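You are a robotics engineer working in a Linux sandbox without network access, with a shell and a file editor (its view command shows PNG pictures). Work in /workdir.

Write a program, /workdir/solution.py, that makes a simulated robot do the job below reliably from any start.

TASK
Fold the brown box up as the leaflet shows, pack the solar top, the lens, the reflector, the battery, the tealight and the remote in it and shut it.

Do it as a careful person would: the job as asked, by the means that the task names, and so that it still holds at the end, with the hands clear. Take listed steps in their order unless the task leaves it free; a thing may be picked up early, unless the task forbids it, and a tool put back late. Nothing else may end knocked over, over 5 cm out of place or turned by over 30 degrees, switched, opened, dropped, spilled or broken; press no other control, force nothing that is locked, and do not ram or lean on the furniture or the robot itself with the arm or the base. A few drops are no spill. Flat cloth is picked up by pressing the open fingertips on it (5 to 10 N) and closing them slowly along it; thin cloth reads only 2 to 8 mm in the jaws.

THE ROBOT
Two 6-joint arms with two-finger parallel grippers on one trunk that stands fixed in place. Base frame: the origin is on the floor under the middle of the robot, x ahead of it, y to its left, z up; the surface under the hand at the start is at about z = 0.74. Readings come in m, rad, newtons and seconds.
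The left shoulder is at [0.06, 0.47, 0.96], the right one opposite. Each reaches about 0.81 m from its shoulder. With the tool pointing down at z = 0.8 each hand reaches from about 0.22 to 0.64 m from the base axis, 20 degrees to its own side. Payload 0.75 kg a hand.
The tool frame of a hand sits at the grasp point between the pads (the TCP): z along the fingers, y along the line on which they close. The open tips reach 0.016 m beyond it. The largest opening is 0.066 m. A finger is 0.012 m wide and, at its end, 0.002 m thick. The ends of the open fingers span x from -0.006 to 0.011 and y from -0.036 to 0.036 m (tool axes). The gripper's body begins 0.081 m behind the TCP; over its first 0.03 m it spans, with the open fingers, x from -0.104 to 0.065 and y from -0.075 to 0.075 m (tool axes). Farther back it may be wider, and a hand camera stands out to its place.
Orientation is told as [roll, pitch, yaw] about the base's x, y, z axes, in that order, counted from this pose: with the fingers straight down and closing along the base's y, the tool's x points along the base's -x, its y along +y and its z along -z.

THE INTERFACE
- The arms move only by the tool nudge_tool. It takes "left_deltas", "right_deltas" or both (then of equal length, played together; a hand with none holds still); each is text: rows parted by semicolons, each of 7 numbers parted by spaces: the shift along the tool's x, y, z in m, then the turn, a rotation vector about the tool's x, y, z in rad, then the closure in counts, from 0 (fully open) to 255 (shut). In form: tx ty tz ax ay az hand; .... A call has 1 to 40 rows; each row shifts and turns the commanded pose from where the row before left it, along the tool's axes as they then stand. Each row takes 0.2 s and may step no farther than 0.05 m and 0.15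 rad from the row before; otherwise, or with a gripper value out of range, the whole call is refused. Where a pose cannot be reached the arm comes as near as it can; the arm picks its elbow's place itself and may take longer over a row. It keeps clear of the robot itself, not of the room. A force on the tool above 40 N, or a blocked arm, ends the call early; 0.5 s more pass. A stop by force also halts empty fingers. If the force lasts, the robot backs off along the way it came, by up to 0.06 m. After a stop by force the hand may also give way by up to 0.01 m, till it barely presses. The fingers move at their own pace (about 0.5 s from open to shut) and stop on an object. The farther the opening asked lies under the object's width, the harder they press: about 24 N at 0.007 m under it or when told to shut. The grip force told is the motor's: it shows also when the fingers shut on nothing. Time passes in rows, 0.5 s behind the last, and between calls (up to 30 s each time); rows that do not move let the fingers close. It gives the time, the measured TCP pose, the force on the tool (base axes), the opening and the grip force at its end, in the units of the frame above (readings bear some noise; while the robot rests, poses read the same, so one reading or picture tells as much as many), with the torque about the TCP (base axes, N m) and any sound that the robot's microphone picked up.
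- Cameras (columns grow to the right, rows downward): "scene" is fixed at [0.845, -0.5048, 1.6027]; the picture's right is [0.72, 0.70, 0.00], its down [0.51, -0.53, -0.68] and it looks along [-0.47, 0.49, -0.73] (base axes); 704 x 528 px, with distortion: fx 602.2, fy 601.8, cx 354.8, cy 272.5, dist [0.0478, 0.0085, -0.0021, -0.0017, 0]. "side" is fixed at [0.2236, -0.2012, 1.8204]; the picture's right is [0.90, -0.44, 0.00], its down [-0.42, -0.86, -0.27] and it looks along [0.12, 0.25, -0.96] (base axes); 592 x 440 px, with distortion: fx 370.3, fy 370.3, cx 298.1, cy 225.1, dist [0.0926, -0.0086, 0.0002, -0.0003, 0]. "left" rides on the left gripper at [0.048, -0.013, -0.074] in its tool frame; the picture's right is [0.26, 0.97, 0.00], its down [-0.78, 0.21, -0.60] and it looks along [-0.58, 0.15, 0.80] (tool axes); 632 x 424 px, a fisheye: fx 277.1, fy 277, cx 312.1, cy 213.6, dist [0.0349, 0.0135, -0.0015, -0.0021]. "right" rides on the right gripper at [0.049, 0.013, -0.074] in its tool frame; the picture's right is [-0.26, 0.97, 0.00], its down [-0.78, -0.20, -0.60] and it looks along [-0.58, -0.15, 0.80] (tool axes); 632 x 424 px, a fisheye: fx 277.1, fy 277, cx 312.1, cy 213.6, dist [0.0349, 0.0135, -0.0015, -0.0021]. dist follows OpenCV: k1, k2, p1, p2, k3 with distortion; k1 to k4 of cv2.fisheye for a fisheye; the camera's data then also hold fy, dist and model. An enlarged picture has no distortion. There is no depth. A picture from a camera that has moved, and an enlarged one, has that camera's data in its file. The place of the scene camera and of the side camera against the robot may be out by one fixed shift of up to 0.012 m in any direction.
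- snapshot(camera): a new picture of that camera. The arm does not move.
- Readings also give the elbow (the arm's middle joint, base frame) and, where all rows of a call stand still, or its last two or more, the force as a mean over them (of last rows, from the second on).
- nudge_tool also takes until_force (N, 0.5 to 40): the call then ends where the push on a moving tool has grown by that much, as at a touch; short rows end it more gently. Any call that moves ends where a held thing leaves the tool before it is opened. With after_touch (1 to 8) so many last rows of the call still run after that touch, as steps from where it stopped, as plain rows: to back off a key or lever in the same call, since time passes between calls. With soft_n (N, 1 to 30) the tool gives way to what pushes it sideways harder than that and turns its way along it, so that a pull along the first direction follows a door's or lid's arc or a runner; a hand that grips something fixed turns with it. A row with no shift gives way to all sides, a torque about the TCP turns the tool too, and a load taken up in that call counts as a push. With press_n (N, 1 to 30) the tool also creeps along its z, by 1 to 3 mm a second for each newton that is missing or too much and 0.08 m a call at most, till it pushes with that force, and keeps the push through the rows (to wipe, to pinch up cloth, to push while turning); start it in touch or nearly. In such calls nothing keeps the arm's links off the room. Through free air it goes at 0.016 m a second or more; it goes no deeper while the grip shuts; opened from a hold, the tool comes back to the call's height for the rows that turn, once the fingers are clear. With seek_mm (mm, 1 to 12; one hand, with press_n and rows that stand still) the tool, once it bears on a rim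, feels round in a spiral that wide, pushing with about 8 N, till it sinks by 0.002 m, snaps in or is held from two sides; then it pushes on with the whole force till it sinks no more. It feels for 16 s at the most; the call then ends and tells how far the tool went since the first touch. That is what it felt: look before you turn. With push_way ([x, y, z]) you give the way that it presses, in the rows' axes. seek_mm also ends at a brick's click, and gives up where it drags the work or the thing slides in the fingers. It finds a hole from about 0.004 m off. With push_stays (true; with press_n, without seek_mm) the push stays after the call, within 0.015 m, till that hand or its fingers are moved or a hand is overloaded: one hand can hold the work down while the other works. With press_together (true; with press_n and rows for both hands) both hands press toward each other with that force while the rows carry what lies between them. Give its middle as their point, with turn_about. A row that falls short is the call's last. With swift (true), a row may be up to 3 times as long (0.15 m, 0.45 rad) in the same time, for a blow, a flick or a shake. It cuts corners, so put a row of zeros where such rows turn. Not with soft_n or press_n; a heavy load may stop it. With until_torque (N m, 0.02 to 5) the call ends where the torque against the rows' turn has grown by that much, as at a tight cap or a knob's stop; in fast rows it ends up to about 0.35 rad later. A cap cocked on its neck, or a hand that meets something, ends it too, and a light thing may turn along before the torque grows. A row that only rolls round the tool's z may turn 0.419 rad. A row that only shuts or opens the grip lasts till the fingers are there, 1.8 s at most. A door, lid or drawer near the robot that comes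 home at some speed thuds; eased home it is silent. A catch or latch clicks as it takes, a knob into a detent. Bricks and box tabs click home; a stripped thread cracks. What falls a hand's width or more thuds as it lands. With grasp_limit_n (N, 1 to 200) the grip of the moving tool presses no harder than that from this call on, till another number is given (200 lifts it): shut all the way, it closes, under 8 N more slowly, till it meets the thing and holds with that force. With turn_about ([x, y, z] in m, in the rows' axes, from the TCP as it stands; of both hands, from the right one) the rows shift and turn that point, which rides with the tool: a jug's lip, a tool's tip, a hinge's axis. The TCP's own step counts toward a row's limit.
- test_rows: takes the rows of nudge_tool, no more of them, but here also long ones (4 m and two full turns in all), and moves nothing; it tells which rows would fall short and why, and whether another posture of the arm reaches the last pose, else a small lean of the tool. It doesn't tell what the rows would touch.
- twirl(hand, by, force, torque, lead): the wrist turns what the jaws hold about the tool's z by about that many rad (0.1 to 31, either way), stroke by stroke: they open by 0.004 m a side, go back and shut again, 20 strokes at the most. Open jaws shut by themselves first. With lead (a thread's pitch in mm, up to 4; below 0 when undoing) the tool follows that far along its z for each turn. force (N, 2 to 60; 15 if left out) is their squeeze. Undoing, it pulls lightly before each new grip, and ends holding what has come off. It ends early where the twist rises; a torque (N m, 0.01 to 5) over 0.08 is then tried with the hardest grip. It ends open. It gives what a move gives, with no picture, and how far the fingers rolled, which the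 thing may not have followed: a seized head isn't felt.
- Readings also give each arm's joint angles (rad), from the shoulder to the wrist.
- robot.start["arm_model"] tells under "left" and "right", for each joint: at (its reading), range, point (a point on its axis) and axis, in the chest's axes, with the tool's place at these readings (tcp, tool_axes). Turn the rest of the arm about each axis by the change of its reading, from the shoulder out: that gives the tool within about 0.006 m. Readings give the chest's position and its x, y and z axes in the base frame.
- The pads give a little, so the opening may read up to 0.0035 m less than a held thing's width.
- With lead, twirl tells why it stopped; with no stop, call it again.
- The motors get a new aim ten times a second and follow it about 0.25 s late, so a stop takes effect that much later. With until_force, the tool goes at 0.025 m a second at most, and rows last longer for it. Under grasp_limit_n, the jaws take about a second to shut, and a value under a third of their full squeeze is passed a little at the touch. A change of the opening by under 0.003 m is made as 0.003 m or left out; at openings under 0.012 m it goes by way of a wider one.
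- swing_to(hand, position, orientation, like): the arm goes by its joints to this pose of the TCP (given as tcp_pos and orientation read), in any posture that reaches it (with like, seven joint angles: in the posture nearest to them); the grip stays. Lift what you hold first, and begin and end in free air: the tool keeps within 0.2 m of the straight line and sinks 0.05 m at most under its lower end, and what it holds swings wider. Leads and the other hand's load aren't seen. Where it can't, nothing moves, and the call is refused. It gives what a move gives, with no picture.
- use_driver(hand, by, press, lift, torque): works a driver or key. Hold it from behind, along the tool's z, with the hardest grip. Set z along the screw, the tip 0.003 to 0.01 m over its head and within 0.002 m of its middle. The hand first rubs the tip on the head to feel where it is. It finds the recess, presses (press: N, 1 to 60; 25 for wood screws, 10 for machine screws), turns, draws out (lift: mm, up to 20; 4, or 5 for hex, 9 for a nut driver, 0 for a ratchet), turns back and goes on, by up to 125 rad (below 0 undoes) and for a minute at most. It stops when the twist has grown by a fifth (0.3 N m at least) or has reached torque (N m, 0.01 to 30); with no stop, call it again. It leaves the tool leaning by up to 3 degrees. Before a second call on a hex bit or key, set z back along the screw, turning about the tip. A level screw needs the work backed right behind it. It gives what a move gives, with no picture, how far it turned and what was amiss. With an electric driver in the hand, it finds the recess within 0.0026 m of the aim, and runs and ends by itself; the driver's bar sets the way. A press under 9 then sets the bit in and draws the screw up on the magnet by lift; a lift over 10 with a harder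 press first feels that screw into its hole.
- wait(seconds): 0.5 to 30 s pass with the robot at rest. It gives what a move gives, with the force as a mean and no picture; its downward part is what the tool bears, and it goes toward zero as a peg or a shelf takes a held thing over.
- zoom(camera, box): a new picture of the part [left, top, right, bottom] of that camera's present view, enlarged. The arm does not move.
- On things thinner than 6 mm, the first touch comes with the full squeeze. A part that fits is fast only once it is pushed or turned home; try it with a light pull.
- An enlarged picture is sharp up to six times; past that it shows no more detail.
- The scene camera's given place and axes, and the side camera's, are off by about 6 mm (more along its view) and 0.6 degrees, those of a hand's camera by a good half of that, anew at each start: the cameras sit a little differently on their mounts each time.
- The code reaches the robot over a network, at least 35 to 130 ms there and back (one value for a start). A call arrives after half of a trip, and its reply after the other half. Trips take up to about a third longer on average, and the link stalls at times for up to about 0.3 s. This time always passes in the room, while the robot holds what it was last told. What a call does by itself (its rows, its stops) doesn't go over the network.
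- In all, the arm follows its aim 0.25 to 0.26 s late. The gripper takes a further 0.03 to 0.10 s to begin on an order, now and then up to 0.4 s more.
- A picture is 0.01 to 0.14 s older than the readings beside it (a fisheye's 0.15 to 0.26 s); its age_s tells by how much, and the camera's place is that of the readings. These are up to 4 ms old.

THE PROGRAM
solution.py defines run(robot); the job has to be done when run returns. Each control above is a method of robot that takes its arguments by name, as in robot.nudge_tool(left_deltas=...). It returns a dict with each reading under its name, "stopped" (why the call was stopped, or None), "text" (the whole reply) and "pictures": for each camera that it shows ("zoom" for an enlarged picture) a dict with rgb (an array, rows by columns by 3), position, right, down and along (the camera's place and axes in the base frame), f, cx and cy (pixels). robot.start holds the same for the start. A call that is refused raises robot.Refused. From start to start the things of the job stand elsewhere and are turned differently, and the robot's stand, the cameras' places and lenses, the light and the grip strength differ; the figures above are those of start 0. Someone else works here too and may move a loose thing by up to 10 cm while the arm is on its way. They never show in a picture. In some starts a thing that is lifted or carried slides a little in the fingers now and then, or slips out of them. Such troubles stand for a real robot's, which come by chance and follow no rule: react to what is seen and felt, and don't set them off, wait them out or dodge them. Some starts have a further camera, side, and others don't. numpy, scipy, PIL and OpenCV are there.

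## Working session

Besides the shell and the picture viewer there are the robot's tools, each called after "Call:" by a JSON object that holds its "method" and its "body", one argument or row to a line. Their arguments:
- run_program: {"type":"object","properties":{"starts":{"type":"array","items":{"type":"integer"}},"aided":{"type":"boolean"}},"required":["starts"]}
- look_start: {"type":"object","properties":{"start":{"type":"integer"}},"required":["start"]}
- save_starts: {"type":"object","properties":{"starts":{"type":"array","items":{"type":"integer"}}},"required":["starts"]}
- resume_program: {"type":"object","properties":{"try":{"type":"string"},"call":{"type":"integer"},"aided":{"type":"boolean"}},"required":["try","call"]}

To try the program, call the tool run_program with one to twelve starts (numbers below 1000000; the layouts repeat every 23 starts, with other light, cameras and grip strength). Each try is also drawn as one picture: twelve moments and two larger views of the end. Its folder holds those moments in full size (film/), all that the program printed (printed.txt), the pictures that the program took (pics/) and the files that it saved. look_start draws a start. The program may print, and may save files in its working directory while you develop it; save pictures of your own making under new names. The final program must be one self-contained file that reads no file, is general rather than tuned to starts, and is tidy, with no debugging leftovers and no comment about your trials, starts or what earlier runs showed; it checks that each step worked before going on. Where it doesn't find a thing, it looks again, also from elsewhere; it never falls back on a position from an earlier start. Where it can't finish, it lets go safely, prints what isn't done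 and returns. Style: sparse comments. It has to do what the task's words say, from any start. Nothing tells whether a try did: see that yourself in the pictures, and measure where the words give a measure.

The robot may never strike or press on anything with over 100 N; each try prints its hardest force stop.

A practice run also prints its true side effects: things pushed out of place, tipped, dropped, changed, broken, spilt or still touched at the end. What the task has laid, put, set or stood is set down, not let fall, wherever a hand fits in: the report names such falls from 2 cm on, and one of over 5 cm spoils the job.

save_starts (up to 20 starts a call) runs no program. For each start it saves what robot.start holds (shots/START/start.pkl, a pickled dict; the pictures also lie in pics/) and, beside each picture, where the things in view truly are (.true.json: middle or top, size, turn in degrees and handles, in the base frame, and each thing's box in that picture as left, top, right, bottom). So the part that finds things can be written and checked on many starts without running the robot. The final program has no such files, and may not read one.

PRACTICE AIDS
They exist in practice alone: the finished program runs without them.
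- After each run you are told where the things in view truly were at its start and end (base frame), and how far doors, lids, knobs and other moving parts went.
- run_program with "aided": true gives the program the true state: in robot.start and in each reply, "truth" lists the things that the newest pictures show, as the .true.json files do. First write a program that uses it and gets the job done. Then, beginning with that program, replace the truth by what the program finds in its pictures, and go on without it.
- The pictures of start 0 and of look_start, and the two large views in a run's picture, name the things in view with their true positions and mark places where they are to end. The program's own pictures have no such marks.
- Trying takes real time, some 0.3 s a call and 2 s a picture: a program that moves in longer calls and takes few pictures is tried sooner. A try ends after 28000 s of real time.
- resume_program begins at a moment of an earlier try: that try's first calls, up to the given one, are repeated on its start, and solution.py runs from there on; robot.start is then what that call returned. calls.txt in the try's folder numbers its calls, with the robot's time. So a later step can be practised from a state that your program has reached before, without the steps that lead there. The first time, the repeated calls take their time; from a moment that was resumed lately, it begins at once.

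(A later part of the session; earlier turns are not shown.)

```bash
cd /workdir/dev; cat a_fold.py
```

```text
def corner(side=0, gap=0.):
    """The fingertip's corner that is lowest when the hand leans towards its camera."""
    return np.array([.011, side * gap / 2, .016])


def hinge(x, y, heading):
    """A crease's frame on the flat blank: x runs out along the flap, z up."""
    return pose(rot(Z, heading), (x, y, CARD / 2))


def stance(arm, H, lean, tilt=0):
    """Tool axes that close along H's x, point back along it by tilt and lean to the shoulder; and which finger is outermost."""
    side = np.sign((arm.shoulder - H[:3, 3]) @ H[:3, 1])
    return H[:3, :3] @ rot(Y, tilt) @ rot(X, -side * lean) @ rot(Z, -side * 90) @ DOWN, side


class Hold:
    """One hand that pins the card to the table."""

    def __init__(self, rig, arm, B, spot, lean=35, force=20, hover=.005):
        self.rig, self.arm, self.force, self.hover = rig, arm, force, hover
        self.T = tool_at(stance(arm, B, lean)[0], apply(B, [*spot, CARD]), corner())
        rig.travel({arm: (shift(0, 0, .09) @ self.T, .012)})
        rig.move({arm: [shift(0, 0, hover) @ self.T]}, step=.02)
        rig.settle([arm], .002)

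    def against(self, push):
        return self.arm.pushing(self.T, -.45 * push * [1, 1, 0] - self.force * Z, corner())

    def press(self):
        self.rig.move({self.arm: [self.against(0 * Z)]}, step=.005)
        return self

    def release(self, height=.09):
        self.rig.move({self.arm: [shift(0, 0, self.hover) @ self.T]}, step=.008)
        self.rig.move({self.arm: [shift(0, 0, height) @ self.T]})


class Fold:
    """One hand that pushes a flap over, from where its rim stands a little off the table."""

    def __init__(self, rig, arm, H, reach, start, lean=35, tilt=8):
        self.rig, self.arm, self.H, self.reach, self.start = rig, arm, H, reach, start
        self.R, self.side = stance(arm, H, lean, tilt)
        self.slope, self.depth, self.floor = 83 - tilt, .008 if tilt < 20 else .01, 0

    def hover(self):
        self.rig.travel({self.arm: (shift(0, 0, .09) @ self.tool(self.start, .008 * X), self.gap(self.start))})
        return self

    def touch(self):
        self.rig.move({self.arm: [self.tool(self.start, .008 * X)]}, step=.015)
        self.rig.settle([self.arm], .0015)
        self.rig.move({self.arm: [self.tool(self.start)]}, step=.004)
        return self

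    def gap(self, angle):
        return np.interp(angle, [30, 60, 110, 150], [OPEN, .025, .025, .014])

    def point(self, angle):
        return corner(self.side, self.gap(angle))

    def place(self, angle):
        edge, face = self.reach * polar(angle) - CARD / 2 * polar(angle + 90), polar(max(angle, self.slope))
        return edge - face * min(self.depth, (edge[2] - self.floor) / face[2])

    def tool(self, angle, off=0 * X):
        return tool_at(self.R, apply(self.H, self.place(angle) + off), self.point(angle))

    def push(self, hold, top, dwell=4):
        rig, arm, bias, angle = self.rig, self.arm, 0 * X, self.start
        for goal in [*np.arange(angle + 2, top - 3, 10), top, top, top]:
            ways = {arm: [], hold.arm: []}
            for angle in (angle + goal) / 2, goal:
                way = polar(max(angle + 90, self.slope + 85))
                force = self.H[:3, :3] @ way * (min(2.5 + .135 * angle, 7) if self.slope > 60 else 7) / (way @ polar(angle + 90))
                ways[arm].append((arm.pushing(self.tool(angle, bias), force, self.point(angle)), self.gap(angle)))
                ways[hold.arm].append(hold.against(force))
            if not rig.move(ways, step=.005):
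                break
            if goal == top:
                rig.call('wait', seconds=dwell)
            miss = apply(inv(self.H) @ arm.now, self.point(angle)) - self.place(angle)
            bias = bias - .6 * miss
            note(rig, f' a {angle} e {1000*miss@polar(angle):.1f} {1000*miss@polar(angle+90):.1f} b {1000*bias@polar(angle):.1f} {1000*bias@polar(angle+90):.1f}', 'side|wing|flap')
        back = [self.tool(a) for a in np.arange(angle, .5 * top, -10)] + [self.tool(.5 * top, .008 * X)]
        rig.move({arm: back + [shift(0, 0, .05) @ back[-1]], hold.arm: [hold.against(0 * Z)]}, step=.008)


def drag(rig, B, G):
    """Presses both hands on the flat blank and slides it towards G."""
    spots = {rig.left: (0, .13), rig.right: (.02, -.2)}

    def tool(arm, share, z=CARD):
        place = apply(B @ from_vector(share * to_vector(inv(B) @ G)), [*spots[arm], z])
        return tool_at(stance(arm, shift(B[:3, 3]), 25)[0], place, corner())

    force = {arm: 4 * unit((tool(arm, 1) - tool(arm, 0))[:3, 3]) - 12 * Z for arm in spots}
    rig.travel({arm: (tool(arm, 0, .07), .02) for arm in spots})
    rig.move({arm: [tool(arm, 0, .008)] for arm in spots}, step=.015)
    rig.settle(rig.arms, .002)
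    rig.move({arm: [arm.pushing(tool(arm, 0), -12 * Z, corner())] for arm in spots}, step=.005)
    rig.move({arm: [arm.pushing(tool(arm, t), force[arm], corner()) for t in (.1, .5, 1.3, 1.3)] for arm in spots}, step=.008)
    rig.move({arm: [shift(0, 0, .004) @ arm.now, shift(0, 0, .07) @ arm.now] for arm in spots}, step=.01)


def crease_side(rig, B, sx, flat, top=40):
    """Pins one side and lifts the blank by its other edge, which leaves the pinned side a little raised."""
    holder, arm = rig.arms[::-sx]
    H, reach = B @ hinge(sx * .1015, -.015, 90 + 90 * sx), .253
    hold = Hold(rig, holder, B, (sx * .122, -.015), 32).press()
    R, side = stance(arm, H, 32, 12 if flat else 8)
    point, squeeze = corner(side, OPEN), 11 if flat else 6

    def push(*steps, step=.003):
        forces = [H[:3, :3] @ force for _, force in steps]
        rig.move({arm: [arm.pushing(tool_at(R, apply(H, place), point), force, point) for (place, _), force in zip(steps, forces)],
                  holder: [hold.against(force) for force in forces]}, step=step)
        return apply(inv(H) @ arm.now, point)

    def lifted(angle, share=1):
        return first + reach * (polar(angle) - X), share * ((.5 + .04 * angle) * polar(angle + 90) - squeeze * polar(angle))

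    rig.travel({arm: (tool_at(R, apply(H, [reach + .008, 0, .07]), point), OPEN)})
    rig.move({arm: [tool_at(R, apply(H, [reach + .007, 0, .005]), point)]}, step=.01)
    rig.settle([arm], .002)
    floor = push(([reach + .005, 0, -CARD / 2], -(5 if flat else 1) * Z))[2]
    first = push(([reach - .002, 0, floor], [-4, 0, -5] if flat else [-2, 0, 0]))
    first = push((first, [-squeeze, 0, -3 * flat]))
    note(rig, f' in {1000*first}', 'side')
    for angle in range(10, top + 1, 10):
        miss = push(lifted(angle - 8), lifted(angle - 5), lifted(angle), step=.006) - lifted(angle)[0]
        note(rig, f' a {angle} e {1000*miss@polar(angle):.1f} {1000*miss@polar(angle+90):.1f}', 'side')
        if miss @ polar(angle) < -.012:
            break
    rig.call('wait', seconds=5)
    low = max(.5 * (angle - 15), 3)
    push(*[lifted(a, .6) for a in np.linspace(angle, low, 5)], (lifted(low)[0] + .015 * X, 0 * X), step=.01)
    rig.move({arm: [shift(0, 0, .04) @ arm.goal]})
    hold.release()


def fold_side(rig, B, sx, start, top):
    holder, arm = rig.arms[::sx]
    hold = Hold(rig, holder, B, (-sx * .065, -.01), 33).press()
    Fold(rig, arm, B @ hinge(sx * .1015, -.005, 90 - 90 * sx), .05, start).hover().touch().push(hold, top)
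    hold.release()


def fold_ears(rig, B, sy, ears, top):
    holder, arm = rig.arms[::-sy]
    hold = Hold(rig, holder, B, (0, -sy * .08), 30, 15).press()
    for sx, angle in ears.items():
        fold_ear(rig, arm, B, sx, sy, top, min(angle - 15, max(angle, 0) - 25))
    hold.release()


def crease_front(rig, B, top=42):
    """Pins the front wall and tips the tray about its crease, which leaves the wall a little raised."""
    arm, hold = rig.right, Hold(rig, rig.left, B, (0, .14)).press()
    T = pinch(rig, arm, tool_at(stance(arm, B, 25)[0], apply(B, [-.1015, -.055, .028])))

    def tipped(angle):
        tip = apply(B @ turn(X, -angle, [0, .1065, CARD / 2]) @ inv(B) @ T, fingertip())
        return tool_at(rot(B[:3, 0], -.65 * angle) @ T[:3, :3], tip)

    rig.move({arm: [arm.pushing(tipped(a), 2 * Z) for a in np.linspace(0, top, 8)]}, step=.012)
    rig.call('wait', seconds=6)
    note(rig, f'tipped gap {1000*arm.opening:.1f}', 'wall|side')
    rig.move({arm: [tipped(a) for a in np.linspace(top, 10, 6)]}, step=.012)
    let_go(rig, arm, tipped(12))
    hold.release()


def finger_hull(R, side, gap, depth):
    """Corners of the part of a finger that lies less than depth above its tip, from the tip."""
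    tip = (np.array([[x, side * (gap / 2 + y), .016] for x in (.001, .011) for y in (0, .002)]) - corner(side, gap)) @ R.T
    root = (np.array([[x, side * (gap / 2 + y), -.049] for x in (-.027, .029) for y in (.008, .027)]) - corner(side, gap)) @ R.T
    return np.vstack([tip, tip + (root - tip) * ((depth - tip[:, 2:]) / (root - tip)[:, 2:])])


def fold_ear(rig, arm, B, sx, sy, top=158, start=-25):
    """Swings an ear of an upright side inwards, pushing low on it so that the side stays up."""
    pivot = np.array([sx * .1015, sy * .103, 0])
    R, side = stance(arm, B @ hinge(*pivot[:2], 90 - 90 * sx), 25)
    point = corner(side, OPEN)

    def push(angle):
        return np.array([-sx * np.cos(np.radians(angle)), -sy * np.sin(np.radians(angle)), 0])

    def place(angle, clear=0):
        along = np.array([-sx * np.sin(np.radians(angle)), sy * np.cos(np.radians(angle)), 0])
        height = np.interp(angle, [60, 120], [.012, .028])
        hull = finger_hull(B[:3, :3].T @ R, side, OPEN, .048 - height)
        reaches = hull @ push(angle)
        touch = np.average(hull, 0, np.exp(reaches / .002))
        return pivot + (.043 - touch @ along) * along - (reaches.max() + CARD / 2 + clear) * push(angle) + height * Z

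    def tool(angle, clear=0, off=0 * X):
        return tool_at(R, apply(B, place(angle, clear) + off), point)

    rig.travel({arm: (shift(0, 0, .07) @ tool(start, .008), OPEN)})
    rig.move({arm: [tool(start, .008)]}, step=.015)
    rig.settle([arm], .002)
    bias, angle = 0 * X, start
    for goal in [*np.arange(20, top - 5, 30), top, top, top]:
        angles = np.linspace(angle, goal, 4)[1:]
        rig.move({arm: [arm.pushing(tool(a, 0, bias), B[:3, :3] @ push(a) * np.clip(a / 20, 0, 2), point) for a in angles]}, step=.006)
        angle = goal
        if goal == top:
            rig.call('wait', seconds=3)
        miss = apply(inv(B) @ arm.now, point) - place(angle)
        bias = bias - .6 * miss
        note(rig, f' a {angle} e {1000*miss}', ('N' if sx<0 else 'F')+'('+('f' if sy>0 else 'b')+'ear|side)')
        if np.linalg.norm(miss) > .01:
            break
    back = [tool(a) for a in np.arange(angle, 80, -10)] + [tool(80, .004)]
    rig.move({arm: back + [shift(0, 0, .06) @ back[-1]]}, step=.01)


def roll_front(rig, B):
    """Raises the front wall and rolls the inner wall down over the ears with one finger, while the other comes to back the wall."""
    arm, H = rig.left, B @ hinge(-.01, .1065, 90)
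    hold = Hold(rig, rig.right, B, (.055, -.005), 38).press()
    stages = np.array([(8, 0, 0), (40, 11, 9), (90, 11, 9), (90, 13, 12), (90, 100, 13), (90, 90, 90)])

    def place(angle):
        wall, top, _ = (np.interp(angle, stages.sum(1), column) for column in stages.T)
        edge = .051 * polar(wall) + .007 * polar(wall + top) + .049 * polar(angle) - CARD / 2 * polar(angle + 90)
        face = polar(max(angle, 84))
        return edge - face * (min(.012, edge[2] / face[2]) if angle < 90 else np.interp(angle, [215, 240], [.012, .005]))

    def grip(angle):
        tilt = np.interp(angle, [140, 160, 180, 200, 230], [32, 25, 12, 0, -7])
        R, outer = stance(arm, H, np.interp(angle, [40, 160], [0, 25]), tilt)
        backing = (np.interp(angle, [160, 190, 230], [.014, .002, -.001]) - place(max(angle, 160))[0]) / np.cos(np.radians(tilt))
        gap = backing * np.interp(angle, [70, 130], [0, 1])
        return R, corner(-outer, gap + np.interp(angle, [150, 200], [.004, 0])), gap

    def tool(angle, off=0 * X):
        R, point, _ = grip(angle)
        return tool_at(R, apply(H, place(angle) + off), point)

    rig.travel({arm: (shift(0, 0, .09) @ tool(8, .01 * X), 0)})
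    rig.move({arm: [tool(8, .01 * X)]}, step=.015)
    rig.settle([arm], .0015)
    rig.move({arm: [tool(8)]}, step=.004)
    bias, angle = 0 * X, 8
    for goal in range(15, 241, 15):
        ways = {arm: [], hold.arm: []}
        for angle in np.linspace(angle, goal, 4)[1:]:
            way = polar(max(angle + 90, 155))
            force = way * np.interp(angle, [8, 50, 110, 115, 200, 210], [1.5, 3.5, 3.5, 7, 8, 9]) / (way @ polar(angle + 90))
            force = H[:3, :3] @ np.minimum(force, [0, 0, np.inf])
            ways[arm].append((arm.pushing(tool(angle, bias), force, grip(angle)[1]), grip(angle)[2]))
            ways[hold.arm].append(hold.against(force))
        if not rig.move(ways, step=.006):
            break
        miss = apply(inv(H) @ arm.now, grip(angle)[1]) - place(angle)
        bias = bias - .6 * miss
        note(rig, f' a {angle:.0f} e {1000*miss[[0,2]]} b {1000*bias[[0,2]]} gap {1000*grip(angle)[2]:.0f} {1000*arm.opening:.0f}', 'wall|lid|inner')
    lock_front(rig, H, hold)
    hold.release()


def lock_front(rig, H, hold):
    """Squeezes the foot of the inner wall past its dead centre and lets the tabs find their slots."""
    arm = rig.left
    R, outer = stance(arm, H, 25, -5)

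    def go(x, z, gap, closure, down):
        point = corner(-outer, gap)
        T = arm.pushing(tool_at(R, apply(H, [x, 0, z]), point), -down * Z, point)
        rig.move({arm: [(T, closure), T], hold.arm: [hold.against(0 * Z)]}, step=.004)
        note(rig, f' lock {1000*apply(inv(H)@arm.now,corner(-outer,arm.opening))[[0,2]]} gap {1000*arm.opening:.1f}', 'fwall|top|inner')

    go(-.031, .0015, .033, .033, 8)
    go(-.0135, .007, .016, 0, 0)
    rig.call('wait', seconds=3)
    for closure, down in (0, 0), (0, 8), (.005, 8), (.008, 8), (.011, 8), (.014, 8):
        go(-.0095, .007, .009, closure, down)
    let_go(rig, arm, arm.now)


def seat_front(rig, B):
    """Squeezes the foot of the inner wall and eases off again, while the other hand presses the tabs down."""
    left, right = rig.arms
    T = tool_at(stance(right, B @ hinge(0, .1, 205), 3, 43)[0], apply(B, [-.085, .0995, .054]))
    held = take_front(rig, B, .072, .011)
    rig.travel({right: (shift(0, -.1, .06) @ T, 0)})
    note(rig, f' pinched {1000*left.opening:.1f}', 'fwall|top|inner')
    rig.move({right: [shift(0, 0, .02) @ T, shift(0, 0, .006) @ T]}, step=.015)
    rig.settle([right], .0015)
    rig.move({right: [right.pushing(T, -16 * Z)] * 2}, step=.004)
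    note(rig, f' pressed {1000*apply(inv(B),right.tip())}', 'fwall|top|inner')
    for closure in .005, .008, .011, .014:
        rig.move({left: [(held, closure), held]})
        note(rig, f' gap {1000*left.opening:.1f}', 'fwall|top|inner')
    rig.move({right: [shift(0, 0, .005) @ T, shift(0, 0, .02) @ T, shift(0, -.1, .06) @ T]}, step=.015)
    let_go(rig, left, held)


def pinch(rig, arm, T):
    rig.travel({arm: (shift(0, 0, .07) @ T, .03)})
    rig.move({arm: [T]}, step=.015)
    rig.settle([arm], .002)
    rig.move({arm: [(T, 0), T, T]})
    return T


def let_go(rig, arm, T):
    rig.move({arm: [(T, .03), T, shift(0, 0, .07) @ T]})


def take_front(rig, B, x=.002, z=.018):
    lean = np.interp(B[1, 3], [-.1, .1], [25, -3])
    return pinch(rig, rig.left, tool_at(stance(rig.left, B @ hinge(0, .103, 90), lean)[0], apply(B, [x, .103, z])))


def carry(rig, B, G):
    """Takes the tray by its front wall and slides it to G."""
    T = G @ inv(B) @ take_front(rig, B)
    rig.move({rig.left: [T]}, step=.008)
    rig.settle([rig.left], .002)
    let_go(rig, rig.left, T)


def slip_under(rig, B, T, run_up=.025, gap=OPEN):
    """Tilts the tray so that the lid leaves the table while the right hand's lower finger slides under it to T. The left hand keeps its grip."""
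    left, right = rig.arms
    outside = shift(-run_up * B[:3, 1]) @ T
    rig.travel({right: (shift(0, 0, .09) @ outside, gap)})
    rig.move({right: [outside]}, step=.015)
    held = take_front(rig, B)
    rig.move({left: [B @ turn(X, -15, [0, .106, 0]) @ inv(B) @ held] * 2}, step=.005)
    note(rig, ' tilted', 'wall|lid|inner')
    rig.move({right: [T]}, step=.01)
    rig.settle([right], .0015)
    rig.move({left: [held] * 2}, step=.005)
    note(rig, ' lowered', 'wall|lid|inner')
    return held


def raise_wing(rig, B, sx, top=45):
    """Slips a finger under the end of a wing and bends it up while the other hand pins the lid."""
    arm = rig.right
    R, lower = stance(arm, B @ hinge(0, 0, -90), 15 * (sx > 0), 45)
    point = fingertip(lower, OPEN)

    def place(angle):
        x, _, z = .033 * polar(angle)
        return np.array([sx * (.098 + x + .0086), -.323, max(z - .009, .003)])

    def tool(angle, off=0 * X):
        return tool_at(R, apply(B, place(angle) + off), point)

    let_go(rig, rig.left, slip_under(rig, B, tool(22), .035))
    hold = Hold(rig, rig.left, B, (sx * .03, -.265), 45, 20, .02)
    bias, angle = 0 * X, 22
    for goal in 22, 34, top, top:
        ways = {arm: [], hold.arm: []}
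        for angle in (angle + goal) / 2, goal:
            force = B[:3, :3] @ (9 * polar(angle + 90) * [sx, 0, 1] + 5 * Y)
            ways[arm].append(arm.pushing(tool(angle, bias), force, point))
            ways[hold.arm].append(hold.against(force))
        rig.move(ways, step=.004)
        if goal == top:
            rig.call('wait', seconds=2)
        miss = apply(inv(B) @ arm.now, point) - place(angle)
        bias = bias - .6 * miss
        note(rig, f' w {angle} e {1000*miss}', 'wall|lid|inner')
    rig.move({arm: [tool(20), tool(20, -.03 * Y), tool(20, .06 * Z - .04 * Y)], hold.arm: [hold.against(0 * Z)]}, step=.008)
    hold.release()


def fold_wing(rig, B, sx, start, top):
    fold = Fold(rig, rig.right, B @ hinge(sx * .098, -.315, 90 - 90 * sx), .041, start, 33 + 3 * sx).hover()
    hold = Hold(rig, rig.left, B, (.015, -.262), 47).press()
    fold.touch().push(hold, top)
    hold.release()


def fold_flap(rig, B, start, top):
    fold = Fold(rig, rig.right, B @ hinge(0, -.3605, -90), .0425, max(start, 12), 10, 40)
    if start > 25:
        fold.hover().touch()
    else:
        let_go(rig, rig.left, slip_under(rig, B, fold.tool(fold.start)))
    hold = Hold(rig, rig.left, B, (0, -.28), 45, 20, .015)
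    fold.push(hold, top, .5)
    hold.release()


def on_lid(angle, reach):
    """A place on the lid's outer face, in the back wall's hinge frame, when the lid points at that angle."""
    wall = np.interp(angle, [0, 23, 104], [0, 13, 90])
    return .0515 * polar(wall) + reach * polar(angle) - CARD / 2 * polar(angle + 90)


def under_lid(arm, H, angle, off=0 * X):
    return tool_at(stance(arm, H, 10, 45)[0], apply(H, on_lid(angle, .2025) - .03 * polar(max(angle, 68)) + off))


def raise_lid(rig, B):
    """Holds the tray and lifts the lid by its end till the back wall stands, then lets it come back to about where it rests."""
    arm, H = rig.right, B @ hinge(-.025, -.1065, -90)
    held = slip_under(rig, B, under_lid(arm, H, 11), .05, 0)
    rig.move({rig.left: [rig.left.pushing(B @ turn(X, 9, [0, .103, .018]) @ inv(B) @ held, -8 * Z)]}, step=.005)
    for angles in np.linspace(11, 60, 8), np.linspace(65, 115, 8):
        rig.move({arm: [arm.pushing(under_lid(arm, H, a), H[:3, :3] @ polar(a + 90) * 1.5) for a in angles]}, step=.012)
        note(rig, f' lid {angles[-1]}', 'wall|lid|inner')
    rig.call('wait', seconds=6)
    rig.move({arm: [under_lid(arm, H, a) for a in np.linspace(115, 55, 7)]}, step=.02)
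    let_go(rig, rig.left, held)


def span(arm, H, upper, lower, force=0 * X, lean=0):
    """The waypoint that has the fingertips at two places in H, pushing with that force."""
    across = np.subtract(lower, upper)
    R, side = stance(arm, H, lean, np.degrees(np.arctan2(-across[2], across[0])))
    gap = min(np.linalg.norm(across), OPEN)
    return arm.pushing(tool_at(R, apply(H, upper), fingertip(-side, gap)), H[:3, :3] @ force), gap


def upper_tip(arm, H):
    return apply(inv(H), arm.tip(-stance(arm, H, 0)[1]))


def shut_lid(rig, B):
    """The right hand brings the lid over and backs the box, while the left hand stops it sliding and then tucks the flap in."""
    left, right = rig.arms
    H, F = B @ hinge(-.025, -.1065, -90), B @ hinge(-.025, 0, 90)

    def place(angle):
        return on_lid(angle, np.interp(angle, [85, 100, 108], [.175, .09, .05]))

    def closer(angle, off=0 * X, push=0):
        force = polar(angle + 90) * np.interp(angle, [60, 85, 108, 115], [0, 1, 3.5, 7]) - push * X
        across = polar(np.interp(angle, [100, 120], [-45, -38])) * np.interp(angle, [108, 125], [1e-4, OPEN])
        if angle > 145:
            across = [.002, 0, .036] - place(angle)
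        return span(right, H, place(angle) + off, place(angle) + across + off, force, 10)

    def backstop(y, z, push=0):
        return span(left, F, [y, 0, z], [y, 0, z] + 1e-4 * polar(-45), -push * X)

    def on_top(rise):
        return [-.1065, 0, .0515] + .181 * polar(rise) + CARD / 2 * polar(rise + 90)

    def on_flap(rise, fold):
        return [-.1065, 0, .0515] + .2025 * polar(rise) + .028 * polar(rise - fold) + CARD / 2 * polar(rise - fold + 90)

    rig.travel({left: backstop(.135, .11)})
    rig.move({left: [backstop(.12, .04), backstop(.111, .038)]}, step=.012)
    bias, angle = 0 * X, 65
    for goal in 85, 100, 110, 125, 135, 145, 153, 153:
        angles = np.linspace(angle, goal, 4)[1:]
        rig.move({right: [closer(a, bias) for a in angles],
                  left: [backstop(.11, .038, np.interp(a, [70, 115, 150], [0, 5, 0])) for a in angles]}, step=.008)
        angle = goal
        miss = upper_tip(right, H) - place(angle)
        bias = bias - .6 * miss
        note(rig, f' a {angle} e {1000*miss[[0,2]]}', 'wall|lid|inner')
    wide = .064 * X
    rig.move({left: [backstop(.17, .045), backstop(.17, .19), span(left, F, on_top(38), on_top(38) + wide)]}, step=.02)
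    rig.move({left: [span(left, F, on_top(rise), on_top(rise) + wide, -Z) for rise in (28, 20)]}, step=.008)
    lead = on_top(20) - upper_tip(left, F)
    note(rig, f' caught {1000*lead}', 'wall|lid|inner')
    for rise, fold in (19, 55), (19, 72), (18, 87), (17, 98), (16, 104), (16, 104), (13, 103), (10, 101):
        force = polar(rise - fold - 90) * np.interp(fold, [58, 104], [0, 8]) - 3 * Z
        rig.move({left: [span(left, F, on_top(rise) + lead, on_flap(rise, fold) + lead, force)], right: [closer(angle, bias, -force[0])]}, step=.005)
        slip, miss = upper_tip(left, F) - on_top(rise), upper_tip(right, H) - place(angle)
        lead, bias = lead - .6 * slip, bias - .6 * miss * X
        note(rig, f' t {rise} {fold} {1000*slip[[0,2]]} {1000*miss[[0,2]]} gap {1000*left.gap:.0f} {1000*left.opening:.0f}', 'wall|lid|inner')
    rig.move({left: [span(left, F, on_top(9) + lead, on_top(9) + lead + .056 * polar(-22), -3 * Z)], right: [closer(angle, bias)]}, step=.005)
    note(rig, ' out', 'wall|lid|inner')
    pressed = span(left, F, on_top(0) + lead, on_top(0) + lead + .06 * polar(-22), -3 * Z)
    rig.move({left: [pressed], right: [closer(angle, bias, 2)]}, step=.004)
    note(rig, ' pressed', 'wall|lid|inner')
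    rig.call('wait', seconds=5)
    rig.move({right: [closer(angle, .015 * X), closer(angle, .05 * X + .08 * Z)]}, step=.008)
    note(rig, ' off', 'wall|lid|inner')
    rig.move({left: [span(left, F, on_top(3), on_top(3) + .06 * polar(-22))]}, step=.004)
    note(rig, ' eased', 'wall|lid|inner')
    rig.move({left: [shift(0, .1, .15) @ left.goal]})
    note(rig, ' free', 'wall|lid|inner')
```

```bash
cd /workdir/dev; cat b_job.py; cat x_dev.py; cat x40.py; cat mk.sh
```

```text
def viewpoint(x, y, height, heading, tilt):
    return pose(rot(Z, heading) @ rot(Y, -tilt) @ DOWN, (x, y, TABLE + height))


BOX_VIEWS = [(viewpoint(-.13, .11, .2, -70, 4), viewpoint(-.14, -.3, .2, 26, 15)),
             (viewpoint(-.14, .16, .29, -71, 14), viewpoint(-.14, -.33, .29, 25, 14))]
TABLE_VIEWS = [viewpoint(.4, .42, .24, -60, 15), viewpoint(.44, .19, .28, 35, 0), viewpoint(.44, .31, .28, 35, 0), viewpoint(.31, .2, .25, -80, -5)]
CALIBRATION = [(60, 25, 0, (.36, .1, .9)), (90, 45, 0, (.40, .02, .84)), (0, 30, 10, (.3, .05, .88)), (-30, 20, -10, (.3, 0, .92)),
               (120, 35, 20, (.5, .1, .87)), (160, 30, 10, (.5, .12, .92)), (90, 10, -15, (.4, .12, .85)), (45, 10, 20, (.38, .08, .86))]
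PLATFORM = shift(0, 0, TABLE), .37, 1.4, .1


class Job:
    """The steps of the task, and what is known of the box (its frame B and its creases' angles) and of the things to pack."""

    def __init__(self, robot):
        self.rig, self.B, self.angles = Rig(robot), None, dict(FLAT)
        self.seen, self.packed, self.holding = {}, {}, None

    def find_blank(self):
        rig = self.rig
        views = [rig.view(rig.robot.start, camera) for camera in rig.robot.start['pictures']]
        self.B = search_box(views, shift(.45, 0, TABLE), FLAT, (), .24, range(0, 360, 10), .02)
        for _ in range(2):
            if self.calibrate():
                return self.survey()
        raise Trouble('the blank is not to be seen')

    def calibrate(self):
        """Looks at the flat blank from several poses, to learn where the hands and their cameras truly are."""
        rig, sightings, x, first, misfit = self.rig, [], np.zeros(39), self.B, np.inf
        aside = {arm: pose(DOWN, [.3, side * .42, TABLE + .26]) for arm, side in zip(rig.arms, (1, -1))}
        rig.travel({arm: (T, OPEN) for arm, T in aside.items()})
        for arm, side in zip(rig.arms, (1, -1)):
            for i, (heading, lean, tilt, place) in enumerate(CALIBRATION):
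                R = rot(X, -side * lean) @ rot(Y, -tilt) @ rot(Z, -side * heading) @ DOWN
                T = pose(R, np.multiply(place, [1, side, 1]) - [0, .1 * (side < 0), 0])
                rig.move({arm: [T]}) if i else rig.travel({arm: T})
                view = rig.look(arm.name)
                record(rig, [view], 'cal')  # note(
                seen = search_box([view], self.B, FLAT, (), .06, range(-12, 13, 3), .01) if i < 2 else self.B
                camera, information, count = sight_blank(view, inv(seen) @ view.T)
                if count > 40:
                    sightings.append((arm, view.q, camera, whitener(information)))
                    x, self.B, misfit = calibrate(rig.arms, sightings, first, x)
                print(arm.name, count, round(misfit, 2), 1000 * self.B[:2, 3])  # note(
            rig.move({arm: [aside[arm]]})
        return misfit < 2 and all(sum(sighting[0] is arm for sighting in sightings) > 4 for arm in rig.arms)

    def survey(self, moved=(), high=False):
        """Looks at the box with both hands' cameras, and again from elsewhere if it isn't as expected."""
        rig, views = self.rig, []
        for stands in BOX_VIEWS[::-1 if high else 1]:
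            middle = np.clip(self.B[:2, 3], [.37, -.13], [.48, .22])
            rig.travel({arm: (shift(middle, 0) @ T, arm.gap if self.holding else OPEN) for arm, T in zip(rig.arms, stands)})
            doubtful = [crease for crease in FLAT if crease not in (*FRONT[1:], 'lid')] if views else ()
            views += [rig.look('left'), rig.look('right', 0)]
            B, angles, quality = track(views, self.B, self.angles, moved, doubtful)
            report(self, views, B, angles, quality)  # note(
            if quality > .72 or high and quality > .5:
                break
        if quality < .5:
            raise Trouble('the box is not to be made out')
        self.B = B
        self.angles.update(angles)

    def until(self, what, done, act, moved=(), tries=3, needed=True):
        for attempt in range(tries):
            if done():
                return
            tag(self, what, attempt)  # note(
            act()
            self.survey(moved, 'back wall' in moved)
        if needed and not done():
            raise Trouble(what + ' did not work')

    def bring_box(self, x, y, move, distance, tries):
        G = shift(x, y, TABLE)

        def there():
            off = to_vector(inv(G) @ self.B)
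            return np.linalg.norm(off[:2]) < distance and abs(np.degrees(off[5])) < 3

        def act():
            move(self.rig, self.B, G)
            self.B = self.B @ from_vector(.9 * to_vector(inv(self.B) @ G))

        self.until('moving the box', there, act, tries=tries)

    def fold_sides(self):
        rig, angles = self.rig, self.angles
        self.bring_box(.395, -.09, drag, .008, 6)
        for sx in ENDS:
            side, other = f'{ENDS[sx]} side', f'{ENDS[-sx]} side'
            self.until(f'creasing the {side}', lambda: angles[side] > 4.5, lambda: crease_side(rig, self.B, sx, angles[other] < 4.5), [side], needed=False)
        for sx in 1, -1:
            side, ears = f'{ENDS[sx]} side', [f'{ENDS[sx]} {end} ear' for end in ('front', 'back')]
            self.until(f'folding the {side} up', lambda: angles[side] > 78, lambda: fold_side(rig, self.B, sx, max(angles[side], 9), 162), [side, *ears])

    def fold_ears(self):
        for sy, end in (1, 'front'), (-1, 'back'):
            ears = {sx: f'{ENDS[sx]} {end} ear' for sx in ENDS}

            def out():
                return {sx: self.angles[ear] for sx, ear in ears.items() if self.angles[ear] < 70}

            self.until(f'folding the {end} ears in', lambda: not out(), lambda: fold_ears(self.rig, self.B, sy, out(), 158), list(ears.values()))

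    def fold_front(self):
        rig, angles, wall = self.rig, self.angles, ['front wall']
        self.until('creasing the front wall', lambda: angles['front wall'] > 4, lambda: crease_front(rig, self.B), wall, needed=False)
        self.until('folding the front wall', lambda: angles['front wall'] > 80 and angles['wall top'] > 70, lambda: roll_front(rig, self.B), wall, 1)
        self.until('seating the tabs', lambda: rig.clicks >= 2, lambda: seat_front(rig, self.B), wall)

    def find(self, name):
        """Where an item lies: on the table, or else in the tray."""
        rig, arm = self.rig, self.rig.left
        for T in TABLE_VIEWS:
            if name in self.seen:
                return True
            rig.travel({arm: (T, OPEN)})
            view = rig.look('left')
            record(rig, [view], 'items')  # note(
            for other in set(ITEMS) - set(self.seen) - set(self.packed):
                matches = [match_item(view, ITEMS[other], shift(x, y, TABLE), .05, .002)
                           for x in np.arange(.25, .7, .1) for y in np.arange(.12, .55, .1)]
                likeness, P = max([m for m in matches if np.abs(apply(inv(self.B), m[1][:3, 3])[:2]).max() > .12], key=lambda m: m[0])
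                print('  sees', other, round(likeness, 2), P[:2, 3].round(3))  # note(
                if likeness > .54:
                    self.seen[other] = P
        if name not in self.seen:
            matches = [match_item(view, ITEMS[name], self.B @ shift(x, y, CARD), .015, .002, CARD_LOOK)
                       for x in np.arange(-.075, .08, .03) for y in np.arange(-.075, .08, .03)]
            free = [m for m in matches if all(np.linalg.norm((m[1] - Q)[:2, 3]) > .03 for Q in self.packed.values())]
            likeness, P = max(free, key=lambda m: m[0])
            if likeness > .45:
                self.seen[name] = P
        return name in self.seen

    def plan(self, name):
        item = ITEMS[name]
        others = [(P, ITEMS[n].length, ITEMS[n].width, ITEMS[n].height + .005) for n, P in {**self.seen, **self.packed}.items() if n != name]
        return plan_grasp(self.rig.left, item, self.seen[name], self.slot(name), others + tray_walls(self.B) + [PLATFORM])

    def slot(self, name):
        return self.B @ pose(rot(Z, 90), (*ITEMS[name].slot, CARD))

    def aim_at(self, name):
        """Brings the hand just over an item, looking till it is sure of its place. Gives the poses to take and put it, or None."""
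        rig, arm = self.rig, self.rig.left
        take, put = self.plan(name)
        for _ in range(4):
            hover_over(rig, arm, take, OPEN)
            view, P = rig.look('left'), self.seen[name]
            record(rig, [view], name)  # note(
            likeness, P = match_item(view, ITEMS[name], P, .03, .001, CARD_LOOK if P[2, 3] > TABLE + CARD / 2 else (0, 0, 0))
            print('  close', name, round(likeness, 2), 1000 * (P - self.seen[name])[:2, 3])  # note(
            if likeness < .45:
                break
            self.seen[name] = P
            take, put = self.plan(name)
            off = to_vector(inv(arm.goal) @ take @ shift(0, 0, -.03))
            if np.linalg.norm(off[:3]) < .008 and np.linalg.norm(off[3:]) < .2:
                return take, put
        rig.move({arm: [shift(0, 0, .07) @ arm.goal]})

    def put_in(self, name):
        rig, arm, item = self.rig, self.rig.left, ITEMS[name]
        poses = self.find(name) and self.aim_at(name)
        self.seen.pop(name, None)
        if not poses or not grasp(rig, arm, item, poses[0]):
            return
        take, put = poses
        self.holding = item, take
        bring(rig, arm, take, put, self.B)
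        if item.fills(arm.opening):
            view = rig.look('left')
            B, _, quality = fit_box([view], self.B, self.angles, spans=(.008, .005, .003, .003))
            record(rig, [view], 'over'); print('  over', round(quality, 2), 1000 * (B - self.B)[:2, 3])  # note(
            if quality < .5 or np.linalg.norm((B - self.B)[:2, 3]) > .012:
                put = inv(self.B) @ put
                self.survey()
                put = self.B @ put
                rig.travel({arm: shift(0, 0, .09) @ put})
        if item.fills(arm.opening) and set_down(rig, arm, item, put):
            self.packed[name] = self.slot(name)
        else:
            self.seen.clear()
        self.holding = None
        report_item(self, name)  # note(

    def pack(self):
        self.bring_box(.39, .02, carry, .012, 3)
        for attempt in range(4):
            for name in ITEMS:
                for _ in range(2):
                    if name not in self.packed:
                        tag(self, name, attempt)  # note(
                        self.put_in(name)
        self.survey()
        if len(self.packed) < len(ITEMS):
            raise Trouble('could not pack the ' + ' and the '.join(set(ITEMS) - set(self.packed)))

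    def fold_lid(self):
        rig, angles = self.rig, self.angles
        self.bring_box(.398, .18, carry, .012, 3)
        for sx in 1, -1:
            wing = f'{ENDS[sx]} wing'
            self.until(f'creasing the {wing}', lambda: angles[wing] > 10, lambda: raise_wing(rig, self.B, sx), [wing])
            self.until(f'folding the {wing} in', lambda: angles[wing] > 92, lambda: fold_wing(rig, self.B, sx, angles[wing], 174), [wing])
        self.until('folding the flap in', lambda: angles['flap'] > 49, lambda: fold_flap(rig, self.B, angles['flap'], 106), ['flap'])

    def shut(self):
        def act():
            raise_lid(self.rig, self.B)
            shut_lid(self.rig, self.B)
            self.angles.update({'near wing': 90, 'far wing': 90, 'flap': 88})

        self.until('shutting the lid', lambda: self.angles['back wall'] + self.angles['lid'] > 174, act, ['back wall'], 1)

    def stand_clear(self):
        """Sets down what the left hand carries, and lifts both hands away open."""
        rig = self.rig
        if self.holding:
            item, take = self.holding
            rig.move({rig.left: [shift(0, 0, .08) @ take]})
            set_down(rig, rig.left, item, take)
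        for arm in rig.arms:
            T = arm.now
            rig.move({arm: [(T, max(arm.gap, .03)), T, T @ shift(0, 0, -max(TABLE + .17 - T[2, 3], 0))]}, step=.015)


import pickle, os
np.set_printoptions(linewidth=200, suppress=True, precision=1)
class Spy:
    def __init__(s, robot, n=0): s.r=robot; s.n=n; s.start=robot.start; s.Refused=robot.Refused; s.truth={}; s.note(robot.start)
    def note(s, r):
        for t in r.get('truth',[]) or []: s.truth[t['name']]=t
        s.fresh={t['name'] for t in r.get('truth',[]) or []}; s.last=r
    def __getattr__(s, k):
        def f(**kw):
            r=getattr(s.r,k)(**kw); s.n+=1; s.note(r); return r
        return f
def short(n): return n[10:].replace('right','N').replace('left','F').replace(' ','').replace('front','f').replace('back','b')
def ang(g): return ' '.join(f"{short(n)}={t['now']:.1f}" for n,t in g.robot.truth.items() if 'now' in t and abs(t['now'])>.5 and n in g.robot.fresh)
def truebox(g):
    t=g.robot.truth['brown box']; return pose(rot(Z,t['yaw']+180),[*t['centre'][:2],.74])
def tell(g,tag,*arms):
    B=inv(truebox(g)); t=g.robot.truth['brown box']; s=tag
    for a in arms:
        s+=f" {a.name[0]} tip {1000*apply(B,a.tip())} off {1000*(a.tip()-apply(a.goal,fingertip()))} F {np.round(g.robot.last[a.name+'_ft_force'])} gap {1000*a.opening:.0f}"
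    print(s,'|',ang(g),'| box',t['centre'],t['yaw'],t['tilt'])
def save(g,name):
    r=g.robot; g.robot=None; pickle.dump((g,r.n),open(name+'.pkl','wb')); g.robot=r; print('saved',name,'call',r.n)
class U(pickle.Unpickler):
    def find_class(s,m,n): return globals()[n] if n in globals() and isinstance(globals()[n],type) else super().find_class(m,n)
def load(robot,path):
    d,n=pickle.load(open('/workdir/runs/'+path+'.pkl','rb'))
    def mk(o):
        if isinstance(o,dict) and '__cls' in o:
            if id(o) not in seen:
                x=seen[id(o)]=object.__new__(globals()[o['__cls']]); x.__dict__.update({k:mk(v) for k,v in o.items() if k!='__cls'})
            return seen[id(o)]
        if isinstance(o,(list,tuple)): return type(o)(mk(v) for v in o)
        if isinstance(o,dict): return {k:mk(v) for k,v in o.items()}
        return o
    seen={}; g=mk(d); g.robot=Spy(robot,n); return g
def save(g,name):
    seen={}
    def un(o):
        if isinstance(o,Spy): return None
        if type(o).__name__ in globals() and isinstance(o,globals()[type(o).__name__]) and hasattr(o,'__dict__'):
            if id(o) not in seen:
                x=seen[id(o)]={'__cls':type(o).__name__}; x.update({k:un(v) for k,v in o.__dict__.items()})
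            return seen[id(o)]
        if isinstance(o,(list,tuple)): return type(o)(un(v) for v in o)
        if isinstance(o,dict): return {k:un(v) for k,v in o.items()}
        return o
    pickle.dump((un(g),g.robot.n),open(name+'.pkl','wb')); print('saved',name,'call',g.robot.n)
def aided_calibration(g):
    B=truebox(g)
    g.swing(g.right,pose(DOWN,[.3,-.45,1.0]))
    for arm,sg in ((g.left,1),(g.right,-1)):
        S=[]
        for yaw,lean,side,p in ((60,25,0,(.36,.1,.9)),(90,45,0,(.40,.02,.84)),(0,30,10,(.3,.05,.88)),(-30,20,-10,(.3,0,.92)),(120,35,20,(.5,.1,.87)),(160,30,10,(.5,.12,.92)),(90,10,-15,(.4,.12,.85)),(45,10,20,(.38,.08,.86))):
            R=rot(X,-sg*lean)@rot(Y,-side)@rot(Z,-sg*yaw)@DOWN
            T=pose(R,np.array(p)*[1,sg,1]+[0,-.1*(sg<0),0])
            if S: g.move({arm:[T]})
            else: g.swing(arm,T)
            v=g.look(arm.name); C,H,n=sight_blank(v,inv(B)@v.T)
            e=to_vector(inv(v.T)@B@C)
            if n>40: S.append((v.q,B@C,whitener(H))); r=calibrate(arm,S)
            print(arm.name,n,1000*e,round((r**2).sum()))
        g.move({arm:[pose(DOWN,[.3,sg*.4,1.0])]})
        print(1000*arm.offsets,1000*to_vector(inv(arm.first_eye)@arm.eye))
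def state(g): b=g.robot.truth['brown box']; return f"{ang(g)} box {b['centre'][:2]} {b['yaw']}"+(f" tilt {b['tilt']}" if b['tilt'] else '')
ARMLOG=[]
_read=Arm.read
def _logread(s,r):
    _read(s,r)
    if hasattr(s,'sent'): ARMLOG.append((s.name,s.sent,s.q,s.reading,r[s.name+'_ft_force'],r[s.name+'_ft_torque'],s.way))
Arm.read=_logread
def savelog(): pickle.dump(ARMLOG,open('armlog.pkl','wb'))
import re
def note(g,text,only=''):
    b=g.robot.truth['brown box']
    print(text,*[w for w in ang(g).split() if re.search(only,w) and abs(float(w.split('=')[1]))>1],b['centre'][:2],b['yaw'],*(['tilt',b['tilt']] if b['tilt'] else []))
SEEN=set()
_call=Rig.call
def _hear(g,c,**k):
    r=_call(g,c,**k)
    for l in r.get('text','').split('\n'):
        if re.search('sound|click|thud|heard',l,re.I): print('HEARD',l[:150])
        elif l.strip() and not re.match(r'(left|right)_|clock|chest',l):
            key=re.sub(r'[-\d.]+','#',l)
            if key not in SEEN or re.search('short|clear|near',l): SEEN.add(key); print('TEXT',g.robot.n,c,l[:260])
    return r
Rig.call=_hear
def trueitem(g,n):
    t=g.robot.truth[n]; return pose(rot(Z,t['yaw']),[*t['centre'][:2],.74])
def where(g,*names):
    B=inv(truebox(g)); print(*[f"{n} {1000*apply(B,g.robot.truth['brown box '+n]['centre'])} {g.robot.truth['brown box '+n]['now']}" for n in names if 'brown box '+n in g.robot.fresh])

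PARTS={'right':'near','left':'far','lid wing':'wing','lid flap':'flap'}
def partname(n):
    n=n[10:]
    for a,b in PARTS.items(): n=n.replace(a,b)
    return n
HINGES=[f'{e} {p}' for e in ('near','far') for p in ('side','front ear','back ear','wing')]+['front wall','wall top','inner wall','back wall','lid','flap']
LOG=[]; TAG=['']; LOUD=[]
def record(g,views,what):
    LOG.append(dict(tag=TAG[0],what=what,n=g.robot.n,truth=dict(g.robot.truth),fresh=set(g.robot.fresh),
        views=[dict(name=v.name,png=cv2.imencode('.png',v.rgb)[1],T=v.T,q=v.q,tool=v.arm.now,gap=v.arm.opening,focal=v.focal,centre=v.centre,dist=v.dist,model=v.model) for v in views]))
def glance(g,arm,what): record(g,[g.look(arm.name)],what)
def aided_survey(job,views):
    g=job.rig; record(g,views,'survey'); job.B=truebox(g); old=dict(job.angles)
    for n,t in g.robot.truth.items():
        if 'now' in t and n.startswith('brown box'): job.angles[partname(n)]=t['now']
    b=g.robot.truth['brown box']
    print('  ->',*[f'{n}={a:.0f}' for n,a in job.angles.items() if abs(a-old[n])>2],b['centre'][:2],round((b['yaw']+360)%360-180),file=OUT)
import sys,io
OUT=io.StringIO()
def tag(job,what,attempt):
    TAG[0]=what; print('##',what,attempt,'call',job.rig.robot.n); print(what,attempt or '',end='',file=OUT); save(job,f'c{job.rig.robot.n}',job.rig)
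def save(o,name,g=None):
    seen={}; g=g or o
    def un(o):
        if isinstance(o,Spy): return None
        if type(o).__name__ in globals() and isinstance(o,globals()[type(o).__name__]) and hasattr(o,'__dict__') and not isinstance(o,np.ndarray):
            if id(o) not in seen:
                x=seen[id(o)]={'__cls':type(o).__name__}; x.update({k:un(v) for k,v in o.__dict__.items()})
            return seen[id(o)]
        if isinstance(o,(list,tuple)): return type(o)(un(v) for v in o)
        if isinstance(o,dict): return {k:un(v) for k,v in o.items()}
        return o
    pickle.dump((un(o),g.robot.n),open(name+'.pkl','wb'))
def loadjob(robot,path):
    job=load(robot,path); job.rig.robot=job.robot; del job.robot; return job
_note=Spy.note
def _jump(s,r):
    for t in r.get('truth',[]) or []:
        o=s.truth.get(t['name'])
        if o and t['name'] in getattr(s,'fresh',()) and (t['name'] in ITEMS or t['name']=='brown box'):
            d=np.linalg.norm(np.subtract(o['centre'],t['centre'])[:2]); near=min(np.linalg.norm(np.subtract(r.get(h+'_tcp_pos',[0,0,0]),t['centre'])) for h in ('left','right'))
            if d>.015 and not re.search('moving|placing',TAG[0]) and (near>.05): print('JUMP',t['name'],s.n,o['centre'],t['centre'],round(near,3),file=OUT)
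    _note(s,r)
Spy.note=_jump
def finish(short=True):
    pickle.dump(LOG,open('log.pkl','wb')); open('out.txt','w').write(OUT.getvalue())
import builtins
VERBOSE=io.StringIO()
def print(*a,file=None,**k):
    builtins.print(*a,file=VERBOSE,**k)
    if file is not None: builtins.print(*a,file=file,**k)
def guarded(f):
    import traceback
    try: f(); end='DONE'
    except Exception as e: print(traceback.format_exc()); end=f'FAILED {TAG[0]}: {e!r}'
    finish(); open('verbose.txt','w').write(VERBOSE.getvalue()); builtins.print(end)

def report(job,views,B,angles,q):
    g=job.rig; record(g,views,'survey'); LOG[-1].update(B=B,angles=angles,B0=job.B,angles0=dict(job.angles))
    v=to_vector(inv(truebox(g))@B); T=job.__dict__.setdefault('truth',dict(FLAT)); old=dict(T); out=[]
    for n,t in g.robot.truth.items():
        if 'now' in t and n.startswith('brown box') and n in g.robot.fresh:
            k=partname(n); T[k]=t['now']
    for k in FLAT:
        if abs(T[k]-old[k])>4 or abs(angles[k]-job.angles[k])>5: out.append(f"{short('brown box '+k.replace('near','right').replace('far','left'))}={angles[k]:.0f}/{T[k]:.0f}")
    print(f' q{100*q:.0f} [{1000*v[0]:.0f} {1000*v[1]:.0f} {np.degrees(v[5]):.1f}]',*out,f'@{B[0,3]:.3f},{B[1,3]:.3f},{np.degrees(to_vector(B)[5]):.0f}',file=OUT)
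def report_item(job,name):
    g=job.rig; t=g.robot.truth[name]; p=1000*(apply(inv(truebox(g)),t['centre'])-[*ITEMS[name].slot,0])
    print(f"({p[0]:.0f} {p[1]:.0f} {p[2]:.0f}{' tilt %s'%t['tilt'] if t['tilt'] else ''}{'' if name in job.packed else ' LOST'}) ",end='',file=OUT)
def run(robot):
    def f():
        job=Job(Spy(robot))
        job.find_blank(); job.fold_sides(); job.fold_ears(); job.fold_front(); job.pack(); job.fold_lid(); job.shut()
    guarded(f)
#!/bin/bash
cd /workdir/dev; cat a_*.py b_*.py x_dev.py "$@" > ../solution.py; python3 -c "import ast;ast.parse(open('../solution.py').read())"
```

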